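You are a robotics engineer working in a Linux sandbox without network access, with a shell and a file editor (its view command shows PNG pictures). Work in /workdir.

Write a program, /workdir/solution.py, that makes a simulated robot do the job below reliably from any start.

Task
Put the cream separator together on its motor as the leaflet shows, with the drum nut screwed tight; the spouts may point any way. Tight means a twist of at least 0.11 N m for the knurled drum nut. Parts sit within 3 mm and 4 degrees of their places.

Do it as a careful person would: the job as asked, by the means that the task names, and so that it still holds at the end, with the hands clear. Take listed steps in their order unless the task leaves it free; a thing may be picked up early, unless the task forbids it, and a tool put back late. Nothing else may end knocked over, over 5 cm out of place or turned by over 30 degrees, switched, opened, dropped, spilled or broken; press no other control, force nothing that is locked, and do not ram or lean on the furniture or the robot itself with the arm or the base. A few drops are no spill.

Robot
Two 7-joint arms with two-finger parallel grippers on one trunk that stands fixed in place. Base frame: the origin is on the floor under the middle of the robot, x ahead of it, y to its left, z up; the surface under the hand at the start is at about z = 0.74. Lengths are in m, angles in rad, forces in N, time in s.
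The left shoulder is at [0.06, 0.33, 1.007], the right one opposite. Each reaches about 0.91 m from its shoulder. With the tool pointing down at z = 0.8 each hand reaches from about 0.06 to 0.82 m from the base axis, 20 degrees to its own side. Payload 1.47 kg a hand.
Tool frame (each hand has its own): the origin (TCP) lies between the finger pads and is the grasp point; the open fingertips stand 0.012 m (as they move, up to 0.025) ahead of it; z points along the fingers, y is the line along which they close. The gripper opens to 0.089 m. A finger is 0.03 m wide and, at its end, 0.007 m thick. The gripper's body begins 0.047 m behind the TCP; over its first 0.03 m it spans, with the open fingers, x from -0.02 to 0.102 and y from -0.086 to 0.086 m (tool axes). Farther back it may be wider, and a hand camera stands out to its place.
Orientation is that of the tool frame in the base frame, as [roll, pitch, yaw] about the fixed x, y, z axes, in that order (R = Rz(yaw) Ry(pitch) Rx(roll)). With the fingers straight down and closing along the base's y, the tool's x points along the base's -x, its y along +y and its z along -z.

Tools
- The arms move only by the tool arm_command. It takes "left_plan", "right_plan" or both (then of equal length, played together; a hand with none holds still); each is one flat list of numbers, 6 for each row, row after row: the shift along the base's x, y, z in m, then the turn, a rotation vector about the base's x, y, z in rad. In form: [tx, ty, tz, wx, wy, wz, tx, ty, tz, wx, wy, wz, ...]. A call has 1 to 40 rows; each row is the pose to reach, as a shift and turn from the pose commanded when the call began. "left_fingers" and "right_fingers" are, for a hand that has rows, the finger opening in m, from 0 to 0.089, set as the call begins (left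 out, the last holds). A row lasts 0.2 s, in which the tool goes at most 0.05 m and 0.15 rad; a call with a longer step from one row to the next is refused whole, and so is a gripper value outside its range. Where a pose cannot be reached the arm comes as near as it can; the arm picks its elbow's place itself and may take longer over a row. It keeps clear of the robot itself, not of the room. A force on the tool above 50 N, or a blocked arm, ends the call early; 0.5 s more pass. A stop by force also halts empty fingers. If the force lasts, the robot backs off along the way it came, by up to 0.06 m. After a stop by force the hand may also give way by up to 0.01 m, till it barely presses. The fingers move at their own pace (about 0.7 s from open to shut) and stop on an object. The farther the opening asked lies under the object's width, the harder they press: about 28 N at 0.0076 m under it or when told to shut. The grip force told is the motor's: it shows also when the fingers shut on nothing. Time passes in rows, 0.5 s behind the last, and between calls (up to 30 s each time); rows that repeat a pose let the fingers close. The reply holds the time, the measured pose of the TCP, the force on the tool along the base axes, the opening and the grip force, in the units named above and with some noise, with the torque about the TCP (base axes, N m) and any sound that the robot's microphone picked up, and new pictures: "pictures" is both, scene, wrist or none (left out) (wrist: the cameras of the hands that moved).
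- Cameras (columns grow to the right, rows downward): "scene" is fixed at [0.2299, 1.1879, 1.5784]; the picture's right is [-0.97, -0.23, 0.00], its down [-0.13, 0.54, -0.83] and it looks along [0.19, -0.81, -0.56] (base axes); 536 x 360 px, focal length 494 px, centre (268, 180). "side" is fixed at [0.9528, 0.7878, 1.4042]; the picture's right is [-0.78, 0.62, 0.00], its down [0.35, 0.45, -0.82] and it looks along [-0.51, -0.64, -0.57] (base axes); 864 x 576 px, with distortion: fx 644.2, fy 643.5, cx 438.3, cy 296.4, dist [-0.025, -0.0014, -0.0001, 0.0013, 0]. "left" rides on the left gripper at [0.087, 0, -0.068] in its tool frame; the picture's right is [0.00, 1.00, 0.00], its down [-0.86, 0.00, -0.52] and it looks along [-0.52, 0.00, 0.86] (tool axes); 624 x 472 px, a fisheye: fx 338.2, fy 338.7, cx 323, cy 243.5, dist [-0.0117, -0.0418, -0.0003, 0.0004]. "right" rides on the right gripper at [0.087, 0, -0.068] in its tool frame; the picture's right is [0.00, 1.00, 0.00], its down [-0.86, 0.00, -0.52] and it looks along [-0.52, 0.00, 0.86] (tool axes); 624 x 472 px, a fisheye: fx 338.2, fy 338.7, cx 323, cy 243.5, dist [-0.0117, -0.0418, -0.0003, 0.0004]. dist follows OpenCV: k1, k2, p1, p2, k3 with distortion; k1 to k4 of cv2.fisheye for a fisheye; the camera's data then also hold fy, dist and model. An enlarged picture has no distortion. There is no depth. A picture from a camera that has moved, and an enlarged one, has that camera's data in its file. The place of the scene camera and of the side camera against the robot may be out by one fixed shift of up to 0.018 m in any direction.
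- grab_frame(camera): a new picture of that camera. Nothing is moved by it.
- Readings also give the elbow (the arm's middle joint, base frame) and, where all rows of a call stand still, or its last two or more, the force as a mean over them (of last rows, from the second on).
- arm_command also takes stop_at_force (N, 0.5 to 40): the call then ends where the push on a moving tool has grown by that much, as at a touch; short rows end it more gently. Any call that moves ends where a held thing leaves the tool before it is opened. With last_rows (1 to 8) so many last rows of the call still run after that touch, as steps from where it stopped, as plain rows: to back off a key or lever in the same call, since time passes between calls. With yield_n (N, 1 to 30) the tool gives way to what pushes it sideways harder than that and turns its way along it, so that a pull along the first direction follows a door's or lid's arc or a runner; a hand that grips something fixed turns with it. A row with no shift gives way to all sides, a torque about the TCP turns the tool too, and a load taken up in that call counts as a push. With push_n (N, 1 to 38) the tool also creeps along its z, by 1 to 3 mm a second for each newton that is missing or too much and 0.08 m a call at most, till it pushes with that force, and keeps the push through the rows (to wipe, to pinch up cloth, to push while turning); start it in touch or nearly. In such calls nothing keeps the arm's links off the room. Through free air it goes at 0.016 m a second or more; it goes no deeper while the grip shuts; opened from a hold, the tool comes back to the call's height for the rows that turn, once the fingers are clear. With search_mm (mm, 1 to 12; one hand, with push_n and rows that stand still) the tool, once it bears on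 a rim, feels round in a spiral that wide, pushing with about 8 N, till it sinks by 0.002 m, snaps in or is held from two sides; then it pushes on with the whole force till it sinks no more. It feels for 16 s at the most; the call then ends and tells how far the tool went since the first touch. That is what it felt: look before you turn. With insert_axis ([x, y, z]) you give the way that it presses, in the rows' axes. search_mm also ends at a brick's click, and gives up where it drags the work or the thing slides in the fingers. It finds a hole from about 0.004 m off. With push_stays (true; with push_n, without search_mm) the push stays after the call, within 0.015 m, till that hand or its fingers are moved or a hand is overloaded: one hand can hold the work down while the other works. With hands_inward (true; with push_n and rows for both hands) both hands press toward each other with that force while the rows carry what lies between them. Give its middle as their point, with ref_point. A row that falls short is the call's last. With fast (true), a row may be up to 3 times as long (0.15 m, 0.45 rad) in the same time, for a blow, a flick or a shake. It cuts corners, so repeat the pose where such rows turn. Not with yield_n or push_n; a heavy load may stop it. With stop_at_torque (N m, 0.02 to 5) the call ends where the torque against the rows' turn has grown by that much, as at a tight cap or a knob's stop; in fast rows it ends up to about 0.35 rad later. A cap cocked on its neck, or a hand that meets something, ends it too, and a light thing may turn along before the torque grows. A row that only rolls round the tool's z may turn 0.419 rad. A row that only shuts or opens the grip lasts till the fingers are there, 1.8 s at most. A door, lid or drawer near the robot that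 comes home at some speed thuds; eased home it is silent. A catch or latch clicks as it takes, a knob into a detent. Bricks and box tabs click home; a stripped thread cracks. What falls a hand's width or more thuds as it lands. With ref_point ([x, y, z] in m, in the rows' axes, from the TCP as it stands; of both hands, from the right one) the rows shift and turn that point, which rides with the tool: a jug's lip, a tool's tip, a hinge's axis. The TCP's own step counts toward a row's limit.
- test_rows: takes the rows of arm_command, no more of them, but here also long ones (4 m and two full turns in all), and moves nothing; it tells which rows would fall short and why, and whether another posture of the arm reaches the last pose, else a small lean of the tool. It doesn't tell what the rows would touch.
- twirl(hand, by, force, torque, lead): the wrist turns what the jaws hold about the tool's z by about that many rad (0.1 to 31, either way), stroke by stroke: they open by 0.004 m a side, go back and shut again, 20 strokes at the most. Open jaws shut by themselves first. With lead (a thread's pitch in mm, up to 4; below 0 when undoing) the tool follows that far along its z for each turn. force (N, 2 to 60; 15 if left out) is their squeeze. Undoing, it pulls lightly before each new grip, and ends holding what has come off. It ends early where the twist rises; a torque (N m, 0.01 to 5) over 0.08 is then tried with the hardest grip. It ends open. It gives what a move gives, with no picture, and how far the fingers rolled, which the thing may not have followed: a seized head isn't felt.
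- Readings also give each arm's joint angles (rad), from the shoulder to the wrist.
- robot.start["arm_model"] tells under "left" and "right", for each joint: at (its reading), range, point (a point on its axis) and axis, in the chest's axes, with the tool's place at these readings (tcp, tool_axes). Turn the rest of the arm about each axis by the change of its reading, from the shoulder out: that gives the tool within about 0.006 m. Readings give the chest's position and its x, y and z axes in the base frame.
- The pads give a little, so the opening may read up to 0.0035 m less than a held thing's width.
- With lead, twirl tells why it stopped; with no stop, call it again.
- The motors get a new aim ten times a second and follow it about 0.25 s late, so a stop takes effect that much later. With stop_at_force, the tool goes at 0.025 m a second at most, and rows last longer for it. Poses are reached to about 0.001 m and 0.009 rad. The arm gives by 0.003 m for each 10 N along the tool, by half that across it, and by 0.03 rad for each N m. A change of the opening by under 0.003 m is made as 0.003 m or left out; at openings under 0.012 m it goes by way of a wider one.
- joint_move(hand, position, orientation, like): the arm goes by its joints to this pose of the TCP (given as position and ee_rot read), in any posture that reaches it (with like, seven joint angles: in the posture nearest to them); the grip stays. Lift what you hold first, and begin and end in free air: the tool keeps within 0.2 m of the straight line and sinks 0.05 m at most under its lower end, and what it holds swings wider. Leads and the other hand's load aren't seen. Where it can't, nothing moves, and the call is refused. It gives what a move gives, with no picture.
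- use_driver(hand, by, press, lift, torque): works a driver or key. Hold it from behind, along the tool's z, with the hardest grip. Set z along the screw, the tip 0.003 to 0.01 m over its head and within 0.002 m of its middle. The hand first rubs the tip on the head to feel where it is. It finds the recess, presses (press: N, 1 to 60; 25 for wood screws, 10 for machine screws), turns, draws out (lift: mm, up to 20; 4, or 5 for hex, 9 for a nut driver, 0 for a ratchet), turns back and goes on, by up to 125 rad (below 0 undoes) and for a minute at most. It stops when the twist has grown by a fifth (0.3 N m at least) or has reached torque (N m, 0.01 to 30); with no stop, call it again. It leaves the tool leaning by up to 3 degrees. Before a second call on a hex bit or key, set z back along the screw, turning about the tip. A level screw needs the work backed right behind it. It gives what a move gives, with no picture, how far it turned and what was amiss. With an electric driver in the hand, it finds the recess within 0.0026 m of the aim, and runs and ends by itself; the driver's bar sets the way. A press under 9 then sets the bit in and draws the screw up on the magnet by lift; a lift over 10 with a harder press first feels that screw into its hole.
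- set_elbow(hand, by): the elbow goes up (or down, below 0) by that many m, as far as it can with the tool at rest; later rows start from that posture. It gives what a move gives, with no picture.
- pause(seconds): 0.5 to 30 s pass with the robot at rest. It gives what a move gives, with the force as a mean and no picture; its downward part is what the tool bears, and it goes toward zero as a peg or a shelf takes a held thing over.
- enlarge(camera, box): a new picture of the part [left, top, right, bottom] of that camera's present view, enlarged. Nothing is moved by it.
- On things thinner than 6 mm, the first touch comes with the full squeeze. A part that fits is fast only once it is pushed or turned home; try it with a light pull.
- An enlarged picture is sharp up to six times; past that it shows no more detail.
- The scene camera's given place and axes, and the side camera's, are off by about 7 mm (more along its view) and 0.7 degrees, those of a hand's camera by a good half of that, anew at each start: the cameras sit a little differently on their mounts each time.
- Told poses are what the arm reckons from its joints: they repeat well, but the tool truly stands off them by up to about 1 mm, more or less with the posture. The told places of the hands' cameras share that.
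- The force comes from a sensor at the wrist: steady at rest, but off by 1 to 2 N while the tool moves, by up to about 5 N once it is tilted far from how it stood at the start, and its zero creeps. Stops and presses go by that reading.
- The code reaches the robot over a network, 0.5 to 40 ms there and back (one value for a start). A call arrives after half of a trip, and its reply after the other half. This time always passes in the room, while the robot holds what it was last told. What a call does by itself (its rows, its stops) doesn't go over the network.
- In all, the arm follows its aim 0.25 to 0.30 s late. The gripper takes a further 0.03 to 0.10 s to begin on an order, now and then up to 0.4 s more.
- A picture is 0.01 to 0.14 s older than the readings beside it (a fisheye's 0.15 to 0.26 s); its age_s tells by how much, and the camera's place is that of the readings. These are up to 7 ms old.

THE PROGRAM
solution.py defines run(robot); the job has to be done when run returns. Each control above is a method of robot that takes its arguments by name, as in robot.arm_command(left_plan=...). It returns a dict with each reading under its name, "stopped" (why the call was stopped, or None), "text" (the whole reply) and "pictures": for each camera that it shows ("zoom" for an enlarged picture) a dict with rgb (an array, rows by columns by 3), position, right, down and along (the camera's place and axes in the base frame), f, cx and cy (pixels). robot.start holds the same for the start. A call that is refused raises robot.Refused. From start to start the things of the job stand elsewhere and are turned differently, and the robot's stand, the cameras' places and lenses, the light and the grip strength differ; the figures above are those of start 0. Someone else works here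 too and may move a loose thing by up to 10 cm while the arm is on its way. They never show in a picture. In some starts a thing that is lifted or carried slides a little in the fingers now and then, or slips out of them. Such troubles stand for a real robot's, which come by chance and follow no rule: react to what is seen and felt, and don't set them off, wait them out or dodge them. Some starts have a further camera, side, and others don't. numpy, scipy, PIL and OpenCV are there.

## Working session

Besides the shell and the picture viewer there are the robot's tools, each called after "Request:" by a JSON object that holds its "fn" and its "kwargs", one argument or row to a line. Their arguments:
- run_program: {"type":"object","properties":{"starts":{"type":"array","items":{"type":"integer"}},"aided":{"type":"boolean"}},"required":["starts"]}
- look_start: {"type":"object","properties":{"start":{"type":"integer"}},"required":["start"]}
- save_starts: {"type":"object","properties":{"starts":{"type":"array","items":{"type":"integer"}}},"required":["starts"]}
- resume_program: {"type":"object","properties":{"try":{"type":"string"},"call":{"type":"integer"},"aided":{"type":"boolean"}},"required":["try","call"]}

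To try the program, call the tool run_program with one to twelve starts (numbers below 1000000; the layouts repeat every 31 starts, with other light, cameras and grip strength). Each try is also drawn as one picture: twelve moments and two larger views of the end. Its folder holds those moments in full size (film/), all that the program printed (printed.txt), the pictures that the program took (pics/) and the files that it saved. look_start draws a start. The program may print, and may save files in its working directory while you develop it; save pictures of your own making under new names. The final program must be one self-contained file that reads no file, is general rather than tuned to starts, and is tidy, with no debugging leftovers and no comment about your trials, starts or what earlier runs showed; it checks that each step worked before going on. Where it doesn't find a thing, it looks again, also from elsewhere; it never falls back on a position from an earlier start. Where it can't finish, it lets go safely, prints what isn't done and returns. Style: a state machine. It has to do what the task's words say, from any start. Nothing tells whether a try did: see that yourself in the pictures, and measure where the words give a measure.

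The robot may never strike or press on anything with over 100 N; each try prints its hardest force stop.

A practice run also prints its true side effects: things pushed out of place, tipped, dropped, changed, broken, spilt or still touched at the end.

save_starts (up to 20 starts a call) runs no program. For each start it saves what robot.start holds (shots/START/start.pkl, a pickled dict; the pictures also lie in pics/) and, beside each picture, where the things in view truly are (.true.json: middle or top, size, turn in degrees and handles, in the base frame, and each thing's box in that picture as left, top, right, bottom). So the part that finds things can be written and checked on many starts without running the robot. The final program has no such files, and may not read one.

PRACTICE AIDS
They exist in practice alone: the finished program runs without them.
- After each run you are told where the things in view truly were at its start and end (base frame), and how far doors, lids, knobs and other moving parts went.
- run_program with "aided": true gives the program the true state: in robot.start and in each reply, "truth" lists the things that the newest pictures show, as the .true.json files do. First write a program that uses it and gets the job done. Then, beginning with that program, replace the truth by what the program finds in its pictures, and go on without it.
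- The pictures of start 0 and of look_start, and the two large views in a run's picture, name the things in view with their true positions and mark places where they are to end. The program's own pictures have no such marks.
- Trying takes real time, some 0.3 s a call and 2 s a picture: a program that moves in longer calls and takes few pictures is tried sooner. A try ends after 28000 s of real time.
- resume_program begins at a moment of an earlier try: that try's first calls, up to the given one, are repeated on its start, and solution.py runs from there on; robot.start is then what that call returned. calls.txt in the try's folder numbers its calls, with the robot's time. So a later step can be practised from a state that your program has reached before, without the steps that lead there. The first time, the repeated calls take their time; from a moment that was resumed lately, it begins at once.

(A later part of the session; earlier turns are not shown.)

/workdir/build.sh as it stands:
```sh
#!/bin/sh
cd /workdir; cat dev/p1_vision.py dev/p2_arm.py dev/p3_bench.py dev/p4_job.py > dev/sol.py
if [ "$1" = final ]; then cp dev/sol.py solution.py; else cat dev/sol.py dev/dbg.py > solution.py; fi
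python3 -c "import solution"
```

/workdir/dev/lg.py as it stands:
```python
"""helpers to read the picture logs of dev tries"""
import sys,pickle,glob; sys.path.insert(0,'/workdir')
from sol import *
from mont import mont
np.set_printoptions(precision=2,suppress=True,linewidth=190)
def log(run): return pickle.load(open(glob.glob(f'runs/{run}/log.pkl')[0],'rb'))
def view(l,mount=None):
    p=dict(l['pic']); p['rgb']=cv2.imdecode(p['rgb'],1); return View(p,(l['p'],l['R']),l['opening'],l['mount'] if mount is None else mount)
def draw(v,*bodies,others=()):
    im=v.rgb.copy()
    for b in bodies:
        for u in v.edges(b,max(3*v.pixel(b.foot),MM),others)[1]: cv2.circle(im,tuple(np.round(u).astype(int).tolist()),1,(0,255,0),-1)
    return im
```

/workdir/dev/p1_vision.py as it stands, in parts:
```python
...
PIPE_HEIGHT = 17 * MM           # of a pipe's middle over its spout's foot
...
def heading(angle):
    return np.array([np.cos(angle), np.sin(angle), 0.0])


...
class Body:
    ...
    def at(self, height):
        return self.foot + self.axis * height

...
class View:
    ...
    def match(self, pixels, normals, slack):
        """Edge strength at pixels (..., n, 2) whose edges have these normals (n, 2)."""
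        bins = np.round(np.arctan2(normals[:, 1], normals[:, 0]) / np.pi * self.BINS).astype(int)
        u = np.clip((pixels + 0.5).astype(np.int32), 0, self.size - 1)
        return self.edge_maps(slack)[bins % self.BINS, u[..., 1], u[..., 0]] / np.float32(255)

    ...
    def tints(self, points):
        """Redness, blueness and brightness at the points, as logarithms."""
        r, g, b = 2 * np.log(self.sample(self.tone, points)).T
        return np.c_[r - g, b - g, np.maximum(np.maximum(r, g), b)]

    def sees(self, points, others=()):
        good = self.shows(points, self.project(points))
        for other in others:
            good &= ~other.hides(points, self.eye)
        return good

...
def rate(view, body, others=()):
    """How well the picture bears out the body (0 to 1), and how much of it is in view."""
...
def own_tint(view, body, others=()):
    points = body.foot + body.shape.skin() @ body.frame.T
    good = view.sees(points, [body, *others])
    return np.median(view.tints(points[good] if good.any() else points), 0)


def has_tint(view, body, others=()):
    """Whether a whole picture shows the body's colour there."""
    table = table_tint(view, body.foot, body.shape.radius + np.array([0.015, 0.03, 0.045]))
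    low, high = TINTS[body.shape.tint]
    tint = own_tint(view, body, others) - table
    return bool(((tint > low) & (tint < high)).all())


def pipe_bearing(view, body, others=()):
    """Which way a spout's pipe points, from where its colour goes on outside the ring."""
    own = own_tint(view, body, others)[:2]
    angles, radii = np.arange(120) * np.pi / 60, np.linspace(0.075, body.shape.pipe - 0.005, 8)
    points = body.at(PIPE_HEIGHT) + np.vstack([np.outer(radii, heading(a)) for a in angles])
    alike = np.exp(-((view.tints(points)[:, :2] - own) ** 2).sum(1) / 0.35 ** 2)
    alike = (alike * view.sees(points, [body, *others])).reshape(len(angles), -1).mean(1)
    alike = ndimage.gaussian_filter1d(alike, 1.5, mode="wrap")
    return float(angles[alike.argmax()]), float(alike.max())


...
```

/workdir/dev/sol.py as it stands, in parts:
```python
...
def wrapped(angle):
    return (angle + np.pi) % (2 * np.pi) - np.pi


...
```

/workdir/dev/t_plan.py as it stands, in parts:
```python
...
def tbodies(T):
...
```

```bash
cd /workdir && cat dev/p3_bench.py
```

```text
# ------------------------------------------------------------------ the table

def posts(body):
    """Upright cylinders (x, y, radius, top) that enclose a body and all under it."""
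    profile = body.shape.profile
    marks = np.vstack([np.linspace(a, b, int(np.linalg.norm(b - a) / 0.006) + 2)
                       for a, b in zip(profile, profile[1:])])
    if body.shape is MOTOR:
        marks = np.vstack([marks, BRACKETS])
    r, z = marks.T
    if body.tilt < 0.1:
        marks = marks[~((r[:, None] <= r) & (z[:, None] <= z) & ((r + z)[:, None] < r + z)).any(1)]
    middles = body.foot + np.outer(marks[:, 1], body.axis)
    out = np.c_[middles[:, :2], marks[:, 0] + MM, middles[:, 2] + marks[:, 0] * np.sin(body.tilt)]
    return np.vstack([out, *([x, y, 0.011, z + 0.011] for x, y, z in pipe_points(body))])


def pipe_points(body):
    if body.pipe is None:
        return np.zeros((0, 3))
    return body.at(PIPE_HEIGHT) + np.outer(np.linspace(0.065, body.shape.pipe - 0.005, 5), heading(body.pipe))


def find(views, shape):
    """A large thing that stands anywhere in front of the robot, or None."""
    corner, where = np.array([0.25, -0.42]), np.ones((9 * TILE, 14 * TILE), bool)
    scores = sweep(views, Body(shape, TABLE * UP), corner, where, [])
    body = Body(shape, [*corner + CELL * np.array(np.unravel_index(scores.argmax(), scores.shape)), TABLE])
    return body if scores.max() > SURE else None


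class Bench:
    """What stands on the table, and how far a hand stays clear of it."""
    AREA, TILES = np.array([0.30, 0.69]), (12, 23)
    SLOPE = np.radians(60)

    def __init__(self, motor):
        self.motor, self.stack, self.loose, self.mistakes = motor, [motor], [], []
        self.corner = motor.foot[:2] - self.AREA
        self.xs, self.ys = (c + CELL * np.arange(n * TILE) for c, n in zip(self.corner, self.TILES))
        self.table = np.ones((len(self.xs), len(self.ys)), bool)
        self.back, self.sides = np.full(len(self.ys), np.inf), (-np.inf, np.inf)
        self.enclosures = {}

    @property
    def bodies(self):
        return self.stack + self.loose

    @property
    def top(self):
        return max(body.at(body.shape.height)[2] for body in self.stack)

    def place_motor(self, foot):
        self.motor = self.stack[0] = Body(MOTOR, foot)

    def others(self, body):
        """The bodies that may hide some of this one."""
        return [other for other in self.bodies
                if other is not body and apart(other.foot, body.foot) < 0.25]

    def map_table(self, views):
        """Finds the bare table, its two ends, and what rises behind it."""
        cells = np.c_[grid(self.xs, self.ys), np.full(self.table.size, TABLE)]
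        table, other, covered = np.zeros((3, self.table.size), bool)
        for view in views:
            shown = view.sample(open_pixels(view), cells) > 0
            hidden = shown & (view.sample(view.cover(self.bodies), cells) > 0)
            colour = table_tint(view, self.motor.foot, (0.12, 0.15, 0.18, 0.21))
            alike = np.linalg.norm((view.tints(cells) - colour)[:, :2], axis=1) < 0.2
            table |= shown & ~hidden & alike
            other |= shown & ~hidden & ~alike
            covered |= hidden
        self.table = table.reshape(self.table.shape)
        blocked = ndimage.minimum_filter((~table & (other | ~covered)).reshape(self.table.shape), 19)
        blocked = ndimage.maximum_filter(blocked, 19)
        x, y = self.xs - self.motor.foot[0], self.ys - self.motor.foot[1]
        shut = blocked[np.abs(x) < 0.15].mean(0) > 0.8
        self.sides = (self.ys[shut & (y < 0)].max(initial=self.ys[0]),
                      self.ys[shut & (y > 0)].min(initial=self.ys[-1]))
        behind = np.logical_and.accumulate(blocked[::-1], 0)[::-1] & (x > 0.15)[:, None]
        self.back = ndimage.minimum_filter1d(np.where(behind, self.xs[:, None], self.xs[-1]).min(0), 31)

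    def survey(self, views, shapes):
        """Finds the loose things of these shapes, the large ones first."""
        self.loose = []
        self.map_table(views)
        for shape in sorted(set(shapes), key=lambda s: (s is BLOCK, -s.radius, s.name)):
            amid = ndimage.uniform_filter(self.table * 1.0, int((2 * shape.radius + 0.04) / CELL)) > 0.2
            scores = sweep(views, Body(shape, TABLE * UP), self.corner, amid, self.bodies)
            missing = shapes.count(shape)
            for _ in range(missing + 5):
                i, j = np.unravel_index(scores.argmax(), scores.shape)
                body = self.confirm(views, Body(shape, [self.xs[i], self.ys[j], TABLE]))
                near = shape.radius if body else shape.radius / 2
                scores[np.hypot(*np.ix_(self.xs - self.xs[i], self.ys - self.ys[j])) < near] = 0
                if body:
                    self.loose.append(body)
                    missing -= 1
                if not missing:
                    break
        self.map_table(views)

    def confirm(self, views, body):
        """The body as the picture that shows it best places it, or None."""
        others = self.others(body)
        if any(apart(body.foot, other.foot) < 0.8 * (body.shape.radius + other.shape.radius) for other in others) \
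                or any(m.shape is body.shape and apart(body.foot, m.foot) < 0.012 for m in self.mistakes):
            return None
        view = max(views, key=lambda v: rate(v, body, others)[1] ** 2 / v.pixel(body.foot))
        body = locate(view, body, 6 * MM, others)
        if body.score < SURE or not has_tint(view, body, others):
            return None
        if body.shape.pipe:
            body.pipe = max((pipe_bearing(v, body, others) for v in views), key=lambda p: p[1])[0]
        return body

    def as_known(self, view, part):
        """Whether the loose things round a part still stand where they were seen."""
        for body in self.others(part):
            others = self.others(body)
            if body in self.loose and rate(view, body, others)[1] > 0.8 \
                    and locate(view, body, 6 * MM, others).score < 0.6 * body.score:
                return False
        return True

    def clearance(self, balls, without=()):
        """The least gap between the balls and the things, the table's ends and what is behind it."""
        for body in self.bodies:
            if body not in self.enclosures:
                self.enclosures[body] = posts(body)
        cylinders = np.vstack([[0, 0, 0, -np.inf]] + [self.enclosures[b] for b in self.bodies if b not in without])
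        x, y, z, radius, disc = balls.T[:, :, None]
        aside = np.hypot(x - cylinders[:, 0], y - cylinders[:, 1]) - cylinders[:, 2] - disc
        things = np.hypot(np.maximum(aside, 0), np.maximum(z - cylinders[:, 3], 0)) - radius
        ends = np.minimum(y - self.sides[0], self.sides[1] - y) - radius - disc
        behind = (np.interp(y, self.ys, self.back) - x - disc) * np.sin(self.SLOPE) \
            + (z - TABLE) * np.cos(self.SLOPE) - radius
        return min(things.min(), ends.min(), behind.min(), (z - TABLE - radius)[PADS:].min())


# ------------------------------------------------------------------ the leaflet's steps

@dataclass
class Step:
    """How a part is held and where it goes.  Given in mm; heights are those of
    its foot over the table."""
    shape: Shape
    seat: float         # its height when it is home
    meets: float        # its height where it first comes to a close fit
    guided: float       # its height under which it may be let go
    width: float        # its width between the pads
    gap: float          # the fingers' opening on the way down to it
    tips: float         # height of the fingertips over its foot
    rise: float         # how much higher they stay for each unit of the hand's slant
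    aside: float = 0    # how far off its axis it is held
    play: float = 2.5   # how far off the motor's axis it may be left

    def __post_init__(self):
        for name in ("seat", "meets", "guided", "width", "gap", "tips", "rise", "aside", "play"):
            setattr(self, name, getattr(self, name) * MM)

    @property
    def home(self):
        return NUT_HOME if self.shape is NUT else self.seat

    def grip(self, body, phi, lean, side=0):
        """The tool's place and axes for holding the body."""
        axes = righting(UP, body.axis) @ attitude(phi, lean)
        along = 0 if self.aside else 8 * MM * np.clip(lean / 0.15, -1, 1)
        tips = body.at(self.tips + self.rise * abs(np.tan(lean)))
        return tips + axes @ [along, side * self.aside, -fingertip(self.width)], axes

    def hover(self, body):
        """How far over that grip the hand stops to look."""
        return max(TABLE + 0.095, body.at(body.shape.height)[2] + 0.025) - body.at(self.tips)[2]


STEPS = [
    Step(BASE, 64.2, 88, 69, 18.2, 42, 48, 0),
    Step(CONE, 74, 126, 80, 25.8, 44, 17.6, 3),
    Step(CONE, 84, 126, 90, 25.8, 44, 17.6, 3),
    Step(CONE, 94, 126, 100, 25.8, 44, 17.6, 3),
    Step(HOOD, 72, 92, 77, 31, 50, 49.4, 3),
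    Step(NUT, 139, 140, 140.5, 31, 50, 3, 6),
    Step(SKIM, 86, 92, 89.5, 5.2, 13, 14, 12, aside=56.4, play=1.7),
    Step(CREAM, 112, 118, 115.5, 5.2, 13, 14, 12, aside=56.4, play=1.7),
    Step(CHAMBER, 138, 144, 141.5, 72.4, 89, 15, 5, play=1.7),
    Step(FLOAT, 148, 169, 171.5, 57, 75, 5.5, 2, play=1.4),
    Step(HOPPER, 166, 172, 169.5, 21.4, 40, 12.5, 7, play=1.7),
    Step(PLUG, 176.7, 191, 189, 22, 40, 49, 0, play=1.5),
]
NUT_HOME = 129 * MM
NUT_PITCH_MM = 2.0
NUT_TORQUE = 0.22
PLUG_FORCE = 40


# ------------------------------------------------------------------ planning

@dataclass
class Plan:
    """Which arm takes a part, how it leans, and where its camera is at both ends."""
    arm: Arm
    lean: float
    side: int
    pick: float
    place: float


class Planner:
    """Chooses poses and routes that the arms reach and that touch nothing."""
    LEANS = (0, 0.15, -0.15, 0.3, -0.3, 0.42, -0.42, 0.52, -0.52, 0.62, -0.62, -0.75)

    def __init__(self, arms, bench):
        self.arms, self.bench = arms, bench
        self.parked = {arm: arm.chain.balls(arm.chain.solve(*arm.parking), 0.089) for arm in arms}

    def other(self, arm):
        return self.arms[1 - self.arms.index(arm)]

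    def strain(self, arm, position, axes, opening, without=()):
        """How awkward a pose is; infinite where it will not do."""
        joints = arm.chain.solve(position, axes)
        if joints is None:
            return np.inf
        balls = arm.chain.balls(joints, opening)
        room = min(self.bench.clearance(balls, without), gap_between(balls, self.parked[self.other(arm)]) - 0.03)
        if room < 3 * MM:
            return np.inf
        return 3 * max(0, 1 - room / 0.03) ** 2 + 2 * max(0, 1.1 - joints[3]) + 0.03 * joints[6] ** 2

    def options(self, arm, step, body, lean, side, lift, without):
        """The strain of holding the body, and of the pose above it, for each side of the camera."""
        out = []
        for phi in arm.chain.bearing(body.foot) + span(2.4, 0.3):
            position, axes = step.grip(body, phi, lean, side)
            strain = self.strain(arm, position, axes, step.gap, without)
            if side and body.pipe is not None and side * axes[:, 1] @ heading(body.pipe) > 0.7:
                continue
            if strain < np.inf:
                out.append((strain + self.strain(arm, position + lift * UP, axes, step.gap, without), phi))
        return [option for option in out if option[0] < np.inf]

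    def pipe_strain(self, body, turned):
        """How much a spout's pipe, once on the motor, would be in the way."""
        if body.pipe is None:
            return 0
        pipe = body.pipe + turned
        end = self.bench.motor.foot + body.shape.pipe * heading(pipe)
        near = min([apart(end, b.foot) - b.shape.radius for b in self.bench.loose
                    if b is not body and b.shape is not BLOCK], default=1)
        crossed = any(b.pipe is not None and abs(wrapped(b.pipe - pipe)) < 0.5 for b in self.bench.stack)
        return 3 * max(0, 1 - near / 0.11) + 2 * crossed

    def plan(self, step, body, failed):
        """The easiest way to take the body to its seat that is unlike those that failed."""
        bench, best, least = self.bench, None, np.inf
        seated = Body(step.shape, bench.motor.foot + UP * step.guided)
        lift = bench.top + 0.02 - seated.foot[2]
        for lean in self.LEANS:
            effort = 2 * abs(lean) + 4 * lean ** 2
            for arm, side in ((a, s) for a in self.arms for s in ((1, -1) if step.aside else (0,))):
                far = 0.5 * apart(arm.chain.shoulder, body.foot)
                if effort + far >= least or far > 0.45:
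                    continue
                picks = self.options(arm, step, body, lean, side, step.hover(body), [body])
                places = self.options(arm, step, seated, lean, side, lift, bench.stack + [body]) if picks else []
                for (first, pick), (second, place) in itertools.product(picks, places):
                    again = sum(p.arm is arm and p.side == side and abs(wrapped(p.pick - pick)) < 0.5 for p in failed)
                    cost = effort + far + first + second + again + self.pipe_strain(body, place - pick)
                    if cost < least:
                        best, least = Plan(arm, lean, side, pick, place), cost
        return best

    def upright(self, step, body):
        """The arm and the camera's side for a hand that comes straight down on the stack."""
        options = [(strain + apart(arm.chain.shoulder, body.foot), phi, arm) for arm in self.arms
                   for strain, phi in self.options(arm, step, body, 0, 0, 0.05, self.bench.stack)]
        if not options:
            raise Trouble("neither hand can come straight down on the motor")
        return min(options, key=lambda option: option[0])[:0:-1]

    def brakes(self, arm):
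        """Poses in which the arm's shut fingers bear on the hood's shoulder from the
        side, under the sweep of the other hand; each with the way out from there."""
        options = []
        for bearing in arm.chain.bearing(arm.motor) + span(1.2, 0.2):
            for roll in (np.pi / 2, -np.pi / 2):
                axes = attitude(bearing, np.pi / 2 - 0.35) @ turn(roll * UP)
                out = unit(UP - heading(bearing))
                touch = arm.motor - 0.028 * heading(bearing) + 0.109 * UP
                position = touch + 6.5 * MM * attitude(bearing, np.pi / 2 - 0.35)[:, 0] - fingertip(0) * axes[:, 2]
                strain = sum(self.strain(arm, position + back * out, axes, 0, self.bench.stack) for back in (0, 0.06))
                if strain < np.inf:
                    options.append((strain + 0.3 * abs(bearing - arm.chain.bearing(arm.motor)), position, axes, out))
        return [option[1:] for option in sorted(options, key=lambda option: option[0])]

    def within_reach(self, arm, position, axes):
        """The nearest place toward the arm's shoulder that it reaches, with its joint angles."""
        inward = -heading(arm.chain.bearing(position))
        for back in np.arange(10) * 0.02:
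            joints = arm.chain.solve(position + back * inward, axes)
            if joints is not None and joints[3] > 0.9:
                return position + back * inward, axes, joints
        return None

    def climb(self, arm, position, axes, level, back):
        """The poses by which a hand rises to a level, having first drawn back from the stack."""
        outward = (position - self.bench.motor.foot) * [1, 1, 0]
        places = []
        if back and 0.06 < np.linalg.norm(outward) < 0.25 and position[2] < self.bench.top + 0.03:
            position = position + back * unit(outward)
            places.append(position)
        if level > position[2] + 0.01:
            places.append(np.r_[position[:2], level])
        return [stop for stop in (self.within_reach(arm, place, axes) for place in places) if stop]

    def route(self, arm, position, axes, load=None):
        """The lowest chain of poses that leads to this one with room to spare."""
        goal = position, axes, arm.chain.solve(position, axes)
        if goal[2] is None:
            raise Trouble(f"the {arm.side} arm does not reach")
        best, least = None, np.inf
        for back, level in itertools.product((0, 0.04, 0.08), 0.85 + 0.035 * np.arange(10)):
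            stops = self.climb(arm, arm.position, arm.axes, level, back) \
                + self.climb(arm, position, axes, level, back)[::-1] + [goal]
            lack, room = self.lack_of_room(arm, [arm.joints] + [stop[2] for stop in stops], load)
            if lack <= 0:
                return stops
            if room > 2 * MM and lack < least:
                best, least = stops, lack
        if best is None:
            raise Trouble(f"the {arm.side} arm finds no clear way")
        return best

    def lack_of_room(self, arm, postures, load):
        """How far a path by the joints falls short of its margin, and its least clearance."""
        other = self.other(arm)
        beside = other.chain.balls(other.joints, other.opening)
        path = np.vstack([np.linspace(a, b, int(np.abs(b - a).max() / 0.07) + 4)
                          for a, b in zip(postures, postures[1:])])
        rooms, places = [], []
        for joints in path:
            balls = arm.chain.balls(joints, arm.opening, load)
            rooms.append(min(self.bench.clearance(balls), gap_between(balls, beside)))
            places.append(balls[0, :3])
        rooms, places = np.array(rooms), np.array(places)
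        margin = np.minimum(*(rooms[end] + 0.1 * np.linalg.norm(places - places[end], axis=1) for end in (0, -1)))
        lack = np.minimum(margin, 0.025) - 4 * MM - rooms
        return lack.max(), rooms[lack > 0].min(initial=np.inf)
```

```bash
cd /workdir && cat dev/p4_job.py
```

```text
# ------------------------------------------------------------------ the job

class Job:
    """The state machine.  Each state is a method that returns the next one:

    find_motor > calibrate > survey, then for each part approach > grip > carry
    > seat > (tighten | press) > check, and at last finish.  Trouble in any of
    them leads to recover, and from there back to survey or on to finish."""
    TRIES = 7
    # Places over the table (ahead of the motor, beside it, the hand's lean), round by round.
    LOOKOUTS = [((-0.13, 0.27, 0.2), (-0.03, 0.27, 0.65)),
                ((-0.10, 0.36, 0.35), (0.0, 0.14, 0.5))]
    # Poses about the motor (ahead, beside, height, side of the camera, lean).
    SIGHTS = [(0, 0, 0.14, 1.8, 0), (0, 0.04, 0.15, 0, 0), (0, 0, 0.14, -1.8, 0),
              (-0.02, -0.05, 0.26, -0.9, 0.25), (-0.02, 0, 0.25, 0.9, 0.25)]

    def __init__(self, robot):
        self.link = Link(robot)
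        self.arms = [Arm(self.link, side) for side in ("left", "right")]
        self.steps = list(STEPS)
        self.bench = self.planner = None
        self.plan = self.part = self.held = None
        self.troubles, self.failed = 0, []
        self.offset = np.zeros(3)

    @property
    def step(self):
        return self.steps[0]

    @property
    def arm(self):
        return self.plan.arm

    def run(self):
        state = self.find_motor
        while state:
            try:
                state = state()
            except Trouble as trouble:
                print(f"{state.__name__}: {trouble}")
                self.troubles += 1
                state = self.recover if self.troubles <= 2 * self.TRIES else None
        if self.steps:
            print("Not done:", ", ".join(step.shape.name for step in self.steps))

    # ---- moves that the states share

    def travel(self, arm, position, axes):
        for stop in self.planner.route(arm, position, axes, self.load(arm)):
            stopped = arm.jump(*stop)
            if stopped:
                raise Trouble(stopped)

    def load(self, arm):
        """The held part as discs in the tool frame."""
        if self.held is None or arm is not self.arm:
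            return None
        body = self.held_body()
        discs = [[*body.foot, 0, body.shape.radius], *([*p, 0.011, 0] for p in pipe_points(body))]
        discs = np.array(discs)
        discs[:, :3] = (discs[:, :3] - arm.position) @ arm.axes
        return discs

    def park(self, arm):
        if np.linalg.norm(arm.position - arm.parking[0]) > 0.01:
            self.travel(arm, *arm.parking)

    def hold(self, body):
        """Notes how the body sits in the hand."""
        arm = self.arm
        pipe = None if body.pipe is None else heading(body.pipe) @ arm.axes
        self.held = (body.foot - arm.position) @ arm.axes, body.axis @ arm.axes, pipe

    def held_body(self):
        foot, axis, pipe = self.held
        axes = self.arm.axes
        if pipe is not None:
            pipe = np.arctan2(*(axes @ pipe)[1::-1])
        return Body(self.step.shape, self.arm.position + axes @ foot, axes @ axis, pipe=pipe)

    def holding(self):
        return self.held is not None and abs(self.arm.opening - self.step.width) < 3.5 * MM

    def measure_held(self):
        """Looks how the part sits in the fingers now."""
        arm, body = self.arm, self.held_body()
        if not self.holding():
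            raise Trouble(f"the {body.shape.name} has left the fingers")
        view = arm.zoom(body.rings(), 6 * MM)
        x, y, z = arm.axes.T
        zero, pivot = np.zeros(3), arm.position + z * (fingertip(arm.opening) - 4 * MM)
        fits = [fit(view, body, np.array([[*x * slide, *zero], [*z * slide, *zero], [*zero, *y * swing],
                                          [*y * MM, *zero], [*zero, *x * 0.03]]), pivot)
                for slide, swing in ((2 * MM, 0.03), (9 * MM, 0.25))]
        body = likelier(*fits)
        if body.score < SURE:
            raise Trouble(f"the {body.shape.name} is not seen in the fingers")
        self.hold(body)

    def upright_pose(self, foot, phi=None):
        """The tool's pose at which the held part stands upright with its foot there."""
        axes = righting(self.held_body().axis) @ self.arm.axes
        if phi is not None:
            axes = turn((phi - camera_side(axes)) * UP) @ axes
        return foot - axes @ self.held[0], axes

    def close_on(self, body, position, axes):
        """Lowers the open fingers round the body, and shuts them if it is still there."""
        arm, name = self.arm, body.shape.name
        if arm.slide(position, axes, step=0.005, stop_at_force=4) and arm.position[2] > position[2] + 1.5 * MM:
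            raise Trouble(f"the fingers met something on the way down to the {name}")
        seen = locate(arm.zoom(body.rings(), 6 * MM), body, 3 * MM, self.bench.others(body), lean=0.01)
        if seen.score < SURE:
            raise Trouble(f"the {name} is no longer between the fingers")
        arm.fingers(0)
        self.hold(body)
        if not self.holding():
            raise Trouble(f"the fingers missed the {name}")

    def come_over(self):
        """Takes a hand straight over the part on the stack, and the other out of the way."""
        arm, phi = self.planner.upright(self.step, self.part)
        self.plan = Plan(arm, 0, 0, phi, phi)
        self.bench.loose.append(self.part)
        try:
            self.park(self.planner.other(arm))
            top = max(self.bench.top, self.part.at(self.part.shape.height)[2])
            self.travel(arm, self.on_axis(arm, top + 0.05 - TABLE), attitude(phi))
        finally:
            self.bench.loose.remove(self.part)

    def again(self, state, why):
        """Counts a step that has to be done once more."""
        self.troubles += 1
        if self.troubles > self.TRIES:
            raise Trouble(why)
        print(why)
        return state

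    def let_go(self, lift):
        arm, step = self.arm, self.step
        arm.fingers(step.width + (7.3 * MM if step.aside else 13 * MM))
        self.held = None
        arm.slide(arm.position + lift * UP)

    def on_axis(self, arm, height):
        """The point of the stack's axis at this height, as the arm reckons it."""
        return arm.motor + self.offset + height * UP

    def inspect(self, arm, height):
        """The step's part as it is seen on the stack."""
        body = Body(self.step.shape, self.on_axis(arm, height))
        view = arm.zoom(body.rings(), 6 * MM)
        fits = [locate(view, body.moved(higher * UP), reach, self.hiders(), rise=higher + 2 * MM, lean=lean)
                for reach, higher, lean in ((2.5 * MM, 0, 0.03), (5 * MM, 5 * MM, 0.15))]
        return likelier(*fits)

    def hiders(self):
        """The parts of the stack into which the step's part sinks."""
        return [body for body in self.bench.stack if body.shape.height + body.foot[2] > TABLE + self.step.seat + 8 * MM]

    # ---- states

    def find_motor(self):
        views = [arm.view(arm.lens) for arm in self.arms]
        motor = find(views, MOTOR)
        for arm, side in zip(self.arms, (1, -1)):
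            if motor is None:
                position, axes = arm.chain.shoulder + [0.36, -0.08 * side, 0.08], attitude(0, 0.4)
                arm.jump(position, axes, arm.chain.solve(position, axes))
                motor = find([arm.look()], MOTOR)
        if motor is None:
            print("The motor was not found.")
            return None
        self.bench = Bench(motor)
        self.planner = Planner(self.arms, self.bench)
        return self.calibrate

    def calibrate(self):
        bench = self.bench
        for arm in self.arms:
            self.park(arm)
        for arm in self.arms:
            views = []
            for ahead, beside, height, phi, lean in self.SIGHTS if arm.motor is None else []:
                bearing = arm.chain.bearing(bench.motor.foot)
                place = bench.motor.foot + turn(bearing * UP) @ [ahead, beside, height]
                self.travel(arm, *self.planner.within_reach(arm, place, attitude(bearing + phi, lean))[:2])
                views.append(arm.zoom(Body(MOTOR, bench.motor.foot).rings()[24 * 6:], 14 * MM))
            if views:
                self.park(arm)
                result = calibrate(views, bench.motor)
                if result is None:
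                    raise Trouble(f"the {arm.side} camera does not make out the motor")
                arm.mount, arm.motor = result
        bench.place_motor(sum(arm.motor for arm in self.arms) / 2)
        return self.survey

    def survey(self):
        bench, views = self.bench, []
        shapes = [step.shape for step in self.steps]
        for lookouts in self.LOOKOUTS:
            for arm, side in zip(self.arms, (1, -1)):
                for ahead, beside, lean in lookouts:
                    place = bench.motor.foot + [ahead, side * beside, 0.33]
                    place[0] = max(place[0], arm.chain.shoulder[0] + 0.32)
                    self.travel(arm, *self.planner.within_reach(arm, place, attitude(0, lean))[:2])
                    views.append(arm.look())
            bench.survey(views, shapes + [BLOCK])
            if len([body for body in bench.loose if body.shape is not BLOCK]) == len(shapes):
                break
        return self.approach

    def approach(self):
        """Takes a hand over the next part and makes sure of its place."""
        bench, step = self.bench, self.step
        bodies = [body for body in bench.loose if body.shape is step.shape]
        if not bodies:
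            raise Trouble(f"the {step.shape.name} was not found")
        body = min(bodies, key=lambda body: apart(body.foot, bench.motor.foot))
        plan = self.planner.plan(step, body, self.failed)
        if plan is None:
            raise Trouble(f"there is no way to take the {step.shape.name}")
        self.plan, arm = plan, plan.arm
        self.park(self.planner.other(arm))
        position, axes = step.grip(body, plan.pick, plan.lean, plan.side)
        arm.fingers(step.gap)
        self.travel(arm, position + step.hover(body) * UP, axes)
        if not bench.as_known(arm.look(), body):
            raise Trouble("something is no longer where it was seen")
        found = locate(arm.zoom(body.rings(), 10 * MM), body, 9 * MM, bench.others(body), lean=0.02)
        if found.score < SURE:
            bench.mistakes.append(body)
            raise Trouble(f"the {step.shape.name} is not under the hand")
        bench.loose.remove(body)
        self.part = found if found.tilt > 0.025 else Body(found.shape, found.at(step.tips) - step.tips * UP,
                                                          pipe=found.pipe)
        return self.grip

    def grip(self):
        arm, step, plan, body = self.arm, self.step, self.plan, self.part
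        self.failed.append(plan)
        position, axes = step.grip(body, plan.pick, plan.lean, plan.side)
        arm.slide(position + (step.hover(body) - 0.015) * UP, axes)
        self.close_on(body, position, axes)
        stopped = arm.slide(position + step.hover(body) * UP, step=0.02)
        if stopped:
            raise Trouble(stopped)
        return self.carry

    def carry(self):
        above = self.on_axis(self.arm, self.bench.top + 0.02 + self.step.aside / 6 - TABLE)
        self.travel(self.arm, *self.upright_pose(above, self.plan.place))
        return self.seat

    def seat(self):
        """Lowers the part onto the stack by touch, and lets go once it is guided."""
        arm, step = self.arm, self.step
        clear = self.bench.top + 0.010 - TABLE
        for _ in range(3):
            self.measure_held()
            arm.slide(*self.upright_pose(self.on_axis(arm, clear)))
            position, axes = self.upright_pose(self.on_axis(arm, step.meets + 4 * MM))
            lowest = step.meets if step.shape is FLOAT else step.seat - 2 * MM
            if not arm.slide(position, axes, step=0.004, stop_at_force=4):
                arm.slide(position - (step.meets + 4 * MM - lowest) * UP, axes, step=MM, stop_at_force=4)
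            if self.holding() and self.held_body().foot[2] > TABLE + step.guided:
                arm.rows(np.zeros((4, 6)), push_n=6, search_mm=3, insert_axis=[0, 0, -1])
            if not self.holding() or self.held_body().foot[2] < TABLE + step.guided:
                self.part = self.held_body()
                self.let_go(min(clear - step.guided, 0.03) + 0.015)
                return {NUT: self.tighten, PLUG: self.press}.get(step.shape, self.check)
            arm.slide(arm.position + (TABLE + clear - self.held_body().foot[2]) * UP)
        raise Trouble(f"the {step.shape.name} does not go onto its seat")

    def tighten(self):
        """One hand brakes the drum while the other screws the nut down."""
        step = self.step
        arm, phi = self.planner.upright(step, self.part)
        brake = self.planner.other(arm)
        self.plan = Plan(arm, 0, 0, phi, phi)
        self.park(arm)
        brakes = self.planner.brakes(brake)
        if not brakes:
            raise Trouble("there is no room to hold the drum")
        touch, axes, out = brakes[0]
        brake.fingers(0)
        self.travel(brake, touch + 0.06 * out, axes)
        brake.slide(touch + 0.012 * out)
        idle = brake.force()
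        brake.slide(touch - 0.008 * out, step=MM, stop_at_force=3)
        for _ in range(8):
            if (brake.force() - idle) @ out < 11:
                brake.rows([*-1.5 * MM * out, 0, 0, 0])
        arm.fingers(step.gap)
        position, axes = step.grip(Body(NUT, self.on_axis(arm, step.seat)), phi, 0)
        self.travel(arm, position + 0.05 * UP, axes)
        arm.slide(position, axes, step=0.005, stop_at_force=4)
        tight = False
        for _ in range(6):
            tight = "torque" in (arm.twirl(12, NUT_TORQUE, NUT_PITCH_MM) or "")
            if tight:
                break
            arm.slide(np.r_[position[:2], arm.position[2]], righting(-arm.axes[:, 2]) @ arm.axes)
        arm.slide(np.r_[position[:2], position[2] + 0.045])
        brake.slide(touch + 0.06 * out)
        if not tight:
            raise Trouble("the nut did not come tight")
        return self.check

    def press(self):
        """Pushes the plug home with shut fingers, in short steps that draw its head over its foot."""
        self.come_over()
        arm, step = self.arm, self.step
        plug = self.inspect(arm, self.part.foot[2] - TABLE)
        if plug.score < SURE:
            raise Trouble("the plug does not stand in the hopper")
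        head = plug.at(PLUG.height) + fingertip(0) * UP
        home = np.r_[plug.at(6 * MM)[:2], TABLE + step.seat + PLUG.height + fingertip(0)]
        arm.fingers(0)
        arm.slide(head + 8 * MM * UP)
        idle = arm.force()
        arm.slide(head - 4 * MM * UP, step=0.0015, stop_at_force=3)
        heights = [np.inf, np.inf]
        for _ in range(22):
            heights.append(arm.position[2])
            short = PLUG_FORCE - (arm.reading("force") - idle)[2]
            if short < 2 or heights[-3] < min(heights[-1] + 0.3 * MM, home[2] + 1.2 * MM):
                break
            arm.rows([*(home - arm.position)[:2], -min(short * 0.25, 2.5) * MM, 0, 0, 0])
        for _ in range(12):
            if (arm.reading("force") - idle)[2] > 4:
                arm.rows([*(home - arm.position)[:2], 3 * MM, 0, 0, 0])
        arm.slide(home + 0.03 * UP)
        arm.fingers(step.gap)
        return self.check

    def check(self):
        """Looks whether the part sits where it belongs, and goes on to the next."""
        arm, step, name = self.arm, self.step, self.step.shape.name
        body = self.inspect(arm, step.home)
        if body.score < SURE:
            raise Trouble(f"the {name} is not seen on the motor")
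        body.pipe, self.part = self.part.pipe, body
        error = body.foot - arm.motor - step.home * UP
        if abs(error[2]) > 2 * MM or body.tilt > 0.05:
            return self.again({NUT: self.tighten, PLUG: self.press}.get(step.shape, self.regrip),
                              f"the {name} is not down on its seat")
        if np.hypot(*error[:2]) > step.play:
            return self.again(self.centre, f"the {name} sits off the axis")
        self.bench.stack.append(Body(step.shape, self.bench.motor.foot + step.home * UP, pipe=body.pipe))
        if step.shape in (SKIM, CREAM, CHAMBER, HOPPER):
            self.offset = 0.5 * np.r_[error[:2], 0]
        self.steps.pop(0)
        self.troubles, self.failed = 0, []
        return self.approach if self.steps else self.finish

    def take_from_stack(self):
        arm, plan = self.arm, self.plan
        position, axes = self.step.grip(self.part, plan.place, plan.lean, plan.side)
        arm.fingers(self.step.gap)
        arm.slide(np.r_[position[:2], arm.position[2]], axes)
        self.close_on(self.part, position, axes)

    def regrip(self):
        """Takes a part that sits askew in the fingers again, to seat it anew."""
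        self.take_from_stack()
        self.arm.slide(self.arm.position + 0.01 * UP, step=0.005)
        return self.seat

    def centre(self):
        """Shifts a part that is down on its seat to the middle of its play."""
        if self.step.shape is FLOAT:
            return self.nudge
        arm = self.arm
        self.take_from_stack()
        arm.slide(arm.position + np.r_[(arm.motor - self.part.foot)[:2], 0], step=MM)
        self.let_go(0.045)
        return self.check

    def nudge(self):
        """Drags the float, which no open finger reaches in its cup, under the shut fingertips."""
        error = np.r_[(self.part.foot - self.arm.motor)[:2], 0]
        self.come_over()
        arm = self.arm
        top = arm.motor + error + (self.step.seat + FLOAT.height + fingertip(0)) * UP
        arm.fingers(0)
        arm.slide(top + 0.015 * UP)
        arm.slide(top - 2 * MM * UP, step=MM, stop_at_force=2)
        arm.rows([0, 0, -0.7 * MM, 0, 0, 0])
        arm.slide(arm.position - error, step=MM)
        arm.slide(arm.position + 0.04 * UP)
        arm.fingers(self.step.gap)
        return self.check

    def recover(self):
        """Frees the hand: a part that is still held goes back on the table."""
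        if self.holding():
            self.put_back()
        elif self.plan:
            self.held = None
            self.arm.fingers(self.step.gap)
            if self.arm.position[2] < TABLE + 0.12:
                self.arm.slide(np.r_[self.arm.position[:2], TABLE + 0.125])
        if self.troubles > self.TRIES:
            return self.finish
        return self.survey if all(arm.motor is not None for arm in self.arms) else self.calibrate

    def put_back(self):
        arm, spot = self.arm, self.part.foot
        self.travel(arm, *self.upright_pose(spot + self.step.hover(self.part) * UP, self.plan.pick))
        arm.slide(*self.upright_pose(spot + 0.012 * UP), step=0.005, stop_at_force=4)
        arm.slide(*self.upright_pose(spot - 2 * MM * UP), step=MM, stop_at_force=3)
        self.let_go(self.step.hover(self.part))

    def finish(self):
        for arm in self.arms:
            self.park(arm)
        return None


def run(robot):
    Job(robot).run()
```

```bash
cd /workdir && ls runs | tail -20; ls runs/014_start32; ls runs/014_start32/pics | tail -8; ls runs/014_start32/film | head -30; tail -5 runs/014_start32/printed.txt; ls dev; df -h /workdir | tail -1
```

```text
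005_start0
006_start0
007_start0
008_start0
009_start0
010_start0
011_start0
012_start0
013_start14
013_start4
013_start7
013_start9
014_start32
014_start33
014_start34
014_start36
014_start37
014_start39
014_start41
014_start42
calls.txt
film
film.png
log.pkl
pics
printed.txt
solution.py
389_zoom.json
389_zoom.png
396_zoom.json
396_zoom.png
405_zoom.json
405_zoom.png
432_zoom.json
432_zoom.png
00_0s.png
01_26s.png
02_48s.png
03_95s.png
04_120s.png
05_153s.png
06_189s.png
07_236s.png
08_294s.png
09_464s.png
10_544s.png
11_656s.png
     389 [ 586.9  -25.6 1035.2] [0.1, -0.2, -0.2] [0.02, 0.01, 0.02]
     390 [ 586.9  -25.6 1035.1] [0.1, -0.2, -0.2] [0.04, 0.01, 0.02]
   seen hopper plug [586.4 -25.4 916.2] tilt 0.3 sc 0.87 err [ 1.08 -0.59 -0.51] true [586. -25.] foot 916 tilt 0 yaw 171.0
== finish  call 392 t 653 cpu 46
END t 656 cpu 46 mem 280
ba.pkl
ba.py
ba2.py
brief.sh
dbg.py
e1.py
e2.py
e3.py
e4.py
e5.py
e6.py
fitprof.py
geo.py
handpics.py
lg.py
lib.py
measure.py
ortho.py
p1_vision.py
p2_arm.py
p3_bench.py
p4_job.py
sol.py
t_cal.py
t_col.py
t_dbg.py
t_lay.py
t_plan.py
t_sweep.py
/dev/vda        252G  3.0G   79G   4% /
```

```bash
cd /workdir && export OMP_NUM_THREADS=1 && python3 - <<'E'
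import re
def sub(f,a,b,c=1):
    s=open(f).read(); assert s.count(a)>=1,(f,a); assert c!=1 or s.count(a)==1,(f,a,s.count(a)); open(f,'w').write(s.replace(a,b))
f='dev/p1_vision.py'
s=open(f).read()
i=s.index('def pipe_bearing'); j=s.index('def calibrate')
s=s[:i]+'''def pipe_bearing(views, body, others=()):
    """Which way a spout's pipe points, from where its colour goes on outside
    the ring, and how clearly the pictures show that (0 to 1)."""
    angles, radii = np.arange(120) * np.pi / 60, np.linspace(0.075, body.shape.pipe - 0.005, 8)
    points = body.at(PIPE_HEIGHT) + np.vstack([np.outer(radii, heading(a)) for a in angles])
    alike, looks = np.zeros((2, len(points)))
    for view in views:
        if rate(view, body, others)[1] > 0.4 and has_tint(view, body, others):
            unlike = (view.tints(points) - own_tint(view, body, others))[:, :2]
            seen = view.sees(points, [body, *others])
            alike += seen * np.exp(-(unlike ** 2).sum(1) / 0.35 ** 2)
            looks += seen
    alike = (alike / np.maximum(looks, 1)).reshape(len(angles), -1).mean(1)
    alike = ndimage.gaussian_filter1d(alike, 1.5, mode="wrap")
    return float(angles[alike.argmax()]), float(alike.max())


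'''+s[j:]
open(f,'w').write(s)
sub('dev/p3_bench.py',"body.pipe = max((pipe_bearing(v, body, others) for v in views), key=lambda p: p[1])[0]","body.pipe = pipe_bearing(views, body, others)[0]")
E
./build.sh; cat > dev/t_pipe.py <<'E'
import sys,glob; sys.path.insert(0,'/workdir/dev')
from lg import *; from t_plan import tbodies
for run in sorted(glob.glob('runs/01[234]_*')):
    run=run[5:]; L=log(run)
    T={}
    for l in L:
        if l['state'][0] in('find_motor','calibrate'): continue
    sv=[l for l in L if l['state']==('survey','drum base')][:4]
    B={}
    for l in sv:
        for b in tbodies(l['truth']): B[(b.shape.name,round(b.foot[0],2),round(b.foot[1],2))]=b
    B=list(B.values()); V=[view(l) for l in sv]; o=[]
    for b in B:
        if b.shape.pipe:
            oth=[x for x in B if x is not b]; a,s=pipe_bearing(V,b,oth); o.append('%s err %.0f s %.2f'%(b.shape.name[:5],np.degrees(wrapped(a-b.pipe)),s))
            for l in L:
                if l['state']==('approach',b.shape.name) and l['pic'].get('model')=='fisheye':
                    TB=tbodies(l['truth']); c=[x for x in TB if x.shape is b.shape]
                    if c: a,s=pipe_bearing([view(l)],c[0],[x for x in TB if x is not c[0]]); o.append('(hover %.0f %.2f)'%(np.degrees(wrapped(a-c[0].pipe)),s))
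    print(run,*o)
E
python3 dev/t_pipe.py; python3 dev/t_plan.py 22; cat dev/t_lay.py | head -30
```

```text
012_start0 skim  err -1 s 0.69 (hover -1 0.60) cream err 0 s 0.63 (hover 0 0.59)
013_start14 skim  err -1 s 0.73 (hover -1 0.38) cream err 0 s 0.57 (hover -3 0.55)
013_start4 skim  err 0 s 0.73 (hover 0 0.63) cream err 0 s 0.61 (hover -6 0.07)
013_start7 skim  err 0 s 0.69 (hover 0 0.72) cream err 1 s 0.72 (hover 1 0.57)
013_start9 skim  err -1 s 0.69 (hover -1 0.67) cream err 0 s 0.48 (hover 0 0.43)
014_start32 skim  err 2 s 0.65 (hover 2 0.73) cream err 2 s 0.57 (hover -1 0.38)
014_start33 skim  err -1 s 0.71 (hover -1 0.73) cream err -2 s 0.62 (hover -2 0.59)
014_start34 skim  err -0 s 0.67 (hover -0 0.45) cream err -1 s 0.53 (hover -1 0.47)
014_start36 skim  err 1 s 0.70 (hover 1 0.62) cream err -2 s 0.56 (hover 1 0.66)
014_start37 skim  err -1 s 0.70 (hover -1 0.69) cream err 1 s 0.63 (hover 1 0.55)
014_start39 skim  err -1 s 0.72 (hover -1 0.39) (hover 2 0.30) cream err -1 s 0.58 (hover -1 0.65)
014_start41 skim  err -1 s 0.70 (hover -1 0.72) cream err -2 s 0.50 (hover 1 0.73)
014_start42 skim  err 1 s 0.68 (hover 1 0.20) cream err -2 s 0.58 (hover -2 0.65)
22 [0.485 0.025] base:r0/3 cone:r0/5(17) cone:l0/4 cone:r0.15/3 hood:l0/3 nut:l0/3 Ul B24 [ 2.6 -0.4 -1.3] spou:l0/3 spou:r0/3 cham:r-0.15/3 **float Trouble('no plan')** hopp:r0/6 plug:r-0.15/6 Ul 5s
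from t_sweep import *
np.set_printoptions(precision=4,suppress=True,linewidth=200)
M={}
for s in range(32):
    st=start(s); T=tbodies(truth(s)); o=[]
    for v in sviews(s):
        p,R=v.tool; o.append(np.r_[(v.eye-p)@R,(R.T@v.axes)[:,2],v.f,v.middle])
    blk=[b for b in T if b.shape is BLOCK]
    m=blk[0].foot[:2]-[0.1,-0.155] if blk else None
    print(s,m,len(T),o[0],st['chest position'],st['left_position'],st['right_position'],list(st['pictures']))
print(st['pictures']['left']['position'],st['pictures']['left']['right'])
```

```bash
cd /workdir && grep -c search_mm runs/01[234]_*/calls.txt; head -5 runs/014_start32/calls.txt | cut -c1-250; grep -h "let go" runs/01[34]_*/printed.txt | sed 's/[][]/ /g' | awk '{n=NF; print}' | python3 -c "
import sys,re,collections
d=collections.defaultdict(list)
for l in sys.stdin:
    m=re.match(r'\s*let go at (\D+?)\s+([-\d.]+)\s+([-\d.]+)\s+([-\d.]+)\s+tilt ([\d.]+).*seat (\d+)',l)
    if m: d[m[1]+m[6]].append(round(float(m[4])-740,1))
for k,v in d.items(): print(k,sorted(v))
"; grep -h "^   seen" runs/01[34]_*/printed.txt | python3 -c "
import sys,re,collections,numpy as np
d=collections.defaultdict(list)
for l in sys.stdin:
    m=re.match(r'\s*seen (\D+?) \[.*?\] tilt ([\d.]+) sc ([\d.]+).* err \[(.*?)\]',l)
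    if m: e=np.array(m[4].split(),float); d[m[1]].append((round(np.hypot(*e[:2]),1),round(e[2],1),float(m[3])))
for k,v in d.items(): v=np.array(v); print(k,'xy',np.sort(v[:,0]).tolist(),'\n     z',v[:,1].min(),v[:,1].max(),'sc',v[:,2].min())
"
```

```text
runs/012_start0/calls.txt:0
runs/013_start14/calls.txt:0
runs/013_start4/calls.txt:0
runs/013_start7/calls.txt:0
runs/013_start9/calls.txt:0
runs/014_start32/calls.txt:0
runs/014_start33/calls.txt:0
runs/014_start34/calls.txt:0
runs/014_start36/calls.txt:0
runs/014_start37/calls.txt:0
runs/014_start39/calls.txt:0
runs/014_start41/calls.txt:0
runs/014_start42/calls.txt:0
1 4.7 s joint_move
2 8.0 s joint_move
3 10.8 s joint_move
4 11.8 s pause
5 11.8 s enlarge
drum base804 [63.5, 63.6, 63.7, 63.7, 63.8, 63.8, 63.9, 63.9, 63.9, 64.0, 64.0, 64.1]
drum cone814 [74.0, 74.4, 74.4, 74.5, 74.5, 74.5, 74.6, 74.6, 74.8, 74.8, 74.9, 75.1]
drum cone824 [84.3, 84.4, 84.5, 84.5, 84.5, 84.5, 84.6, 84.7, 84.7, 84.8, 84.9, 85.0]
drum cone834 [94.3, 94.4, 94.4, 94.4, 94.5, 94.6, 94.7, 94.7, 94.7, 94.8, 94.9, 95.0]
drum hood812 [71.6, 71.6, 71.8, 71.8, 71.8, 71.8, 71.8, 71.9, 71.9, 71.9, 72.0, 72.0]
drum nut879 [138.4, 138.6, 138.8, 138.8, 138.8, 138.8, 138.8, 138.8, 138.9, 138.9, 139.1, 139.2]
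skim milk spout826 [85.5, 85.6, 85.8, 85.8, 86.0, 86.0, 86.0, 86.2, 86.3, 86.3, 86.3, 86.3]
cream spout852 [111.0, 111.5, 111.6, 111.6, 111.7, 111.8, 111.9, 112.0, 112.0, 112.1, 112.1, 112.6, 114.9]
float chamber878 [137.8, 138.0, 138.0, 138.0, 138.0, 138.1, 138.1, 138.2, 138.3, 138.4, 138.4, 138.7]
float888 [166.5, 166.9, 167.1, 167.8, 168.4, 168.7, 169.1, 169.2, 169.4, 169.4, 169.6, 169.9]
milk hopper906 [165.6, 165.8, 165.9, 165.9, 165.9, 166.0, 166.1, 166.1, 166.2, 166.3, 166.5, 166.5]
hopper plug917 [-0.6, -0.5, -0.4, 0.3, 175.9, 175.9, 176.4, 176.5, 176.5, 176.7, 182.3, 184.3, 185.2, 187.0, 187.5, 187.7, 187.9, 188.1, 188.3, 188.3, 188.4, 188.7]
drum base xy [0.1, 0.2, 0.2, 0.3, 0.3, 0.3, 0.3, 0.4, 0.4, 0.4, 0.6, 0.7] 
     z -0.6 -0.2 sc 0.78
drum cone xy [0.2, 0.2, 0.2, 0.2, 0.2, 0.2, 0.3, 0.3, 0.3, 0.3, 0.4, 0.4, 0.4, 0.5, 0.5, 0.5, 0.5, 0.5, 0.6, 0.6, 0.6, 0.7, 0.7, 0.7, 0.7, 0.7, 0.7, 0.8, 0.8, 0.8, 0.8, 1.0, 1.0, 1.0, 1.1, 1.1] 
     z 0.0 0.6 sc 0.72
drum hood xy [0.3, 0.3, 0.3, 0.4, 0.5, 0.5, 0.5, 0.6, 0.6, 0.7, 0.9, 0.9] 
     z -0.6 0.0 sc 0.77
drum nut xy [0.1, 0.3, 0.4, 0.5, 0.6, 0.6, 0.6, 0.7, 0.7, 0.8, 0.8, 0.8] 
     z -0.6 0.3 sc 0.7
skim milk spout xy [0.5, 0.5, 0.5, 0.6, 0.6, 0.6, 0.7, 0.7, 1.1, 1.1, 1.2, 1.5] 
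     z -0.3 0.1 sc 0.73
cream spout xy [0.2, 0.4, 0.5, 0.5, 0.6, 0.6, 0.6, 0.7, 0.7, 0.9, 1.0, 1.1, 2.7] 
     z -0.4 0.1 sc 0.73
float chamber xy [0.1, 0.2, 0.3, 0.3, 0.3, 0.4, 0.6, 0.7, 0.7, 0.8, 0.9, 1.4] 
     z -0.2 0.4 sc 0.67
float xy [0.3, 0.4, 0.7, 0.8, 0.8, 0.9, 1.0, 1.0, 1.2, 1.3, 1.3, 1.4, 1.7, 1.9, 1.9, 2.1, 2.2, 2.3, 3.0, 3.1, 5.3] 
     z -0.6 1.2 sc 0.71
milk hopper xy [0.2, 0.2, 0.3, 0.4, 0.4, 0.5, 0.5, 0.6, 0.6, 0.8, 1.4, 1.7] 
     z -0.3 0.2 sc 0.77
hopper plug xy [0.2, 0.2, 0.2, 0.2, 0.3, 0.3, 0.4, 0.6, 0.7, 0.7, 0.8, 0.8, 0.9, 1.0, 1.1, 1.1, 1.2, 1.3, 1.5, 1.6, 1.7, 1.7, 2.0, 3.0, 4.8, 5.4] 
     z -0.8 0.6 sc 0.81
```

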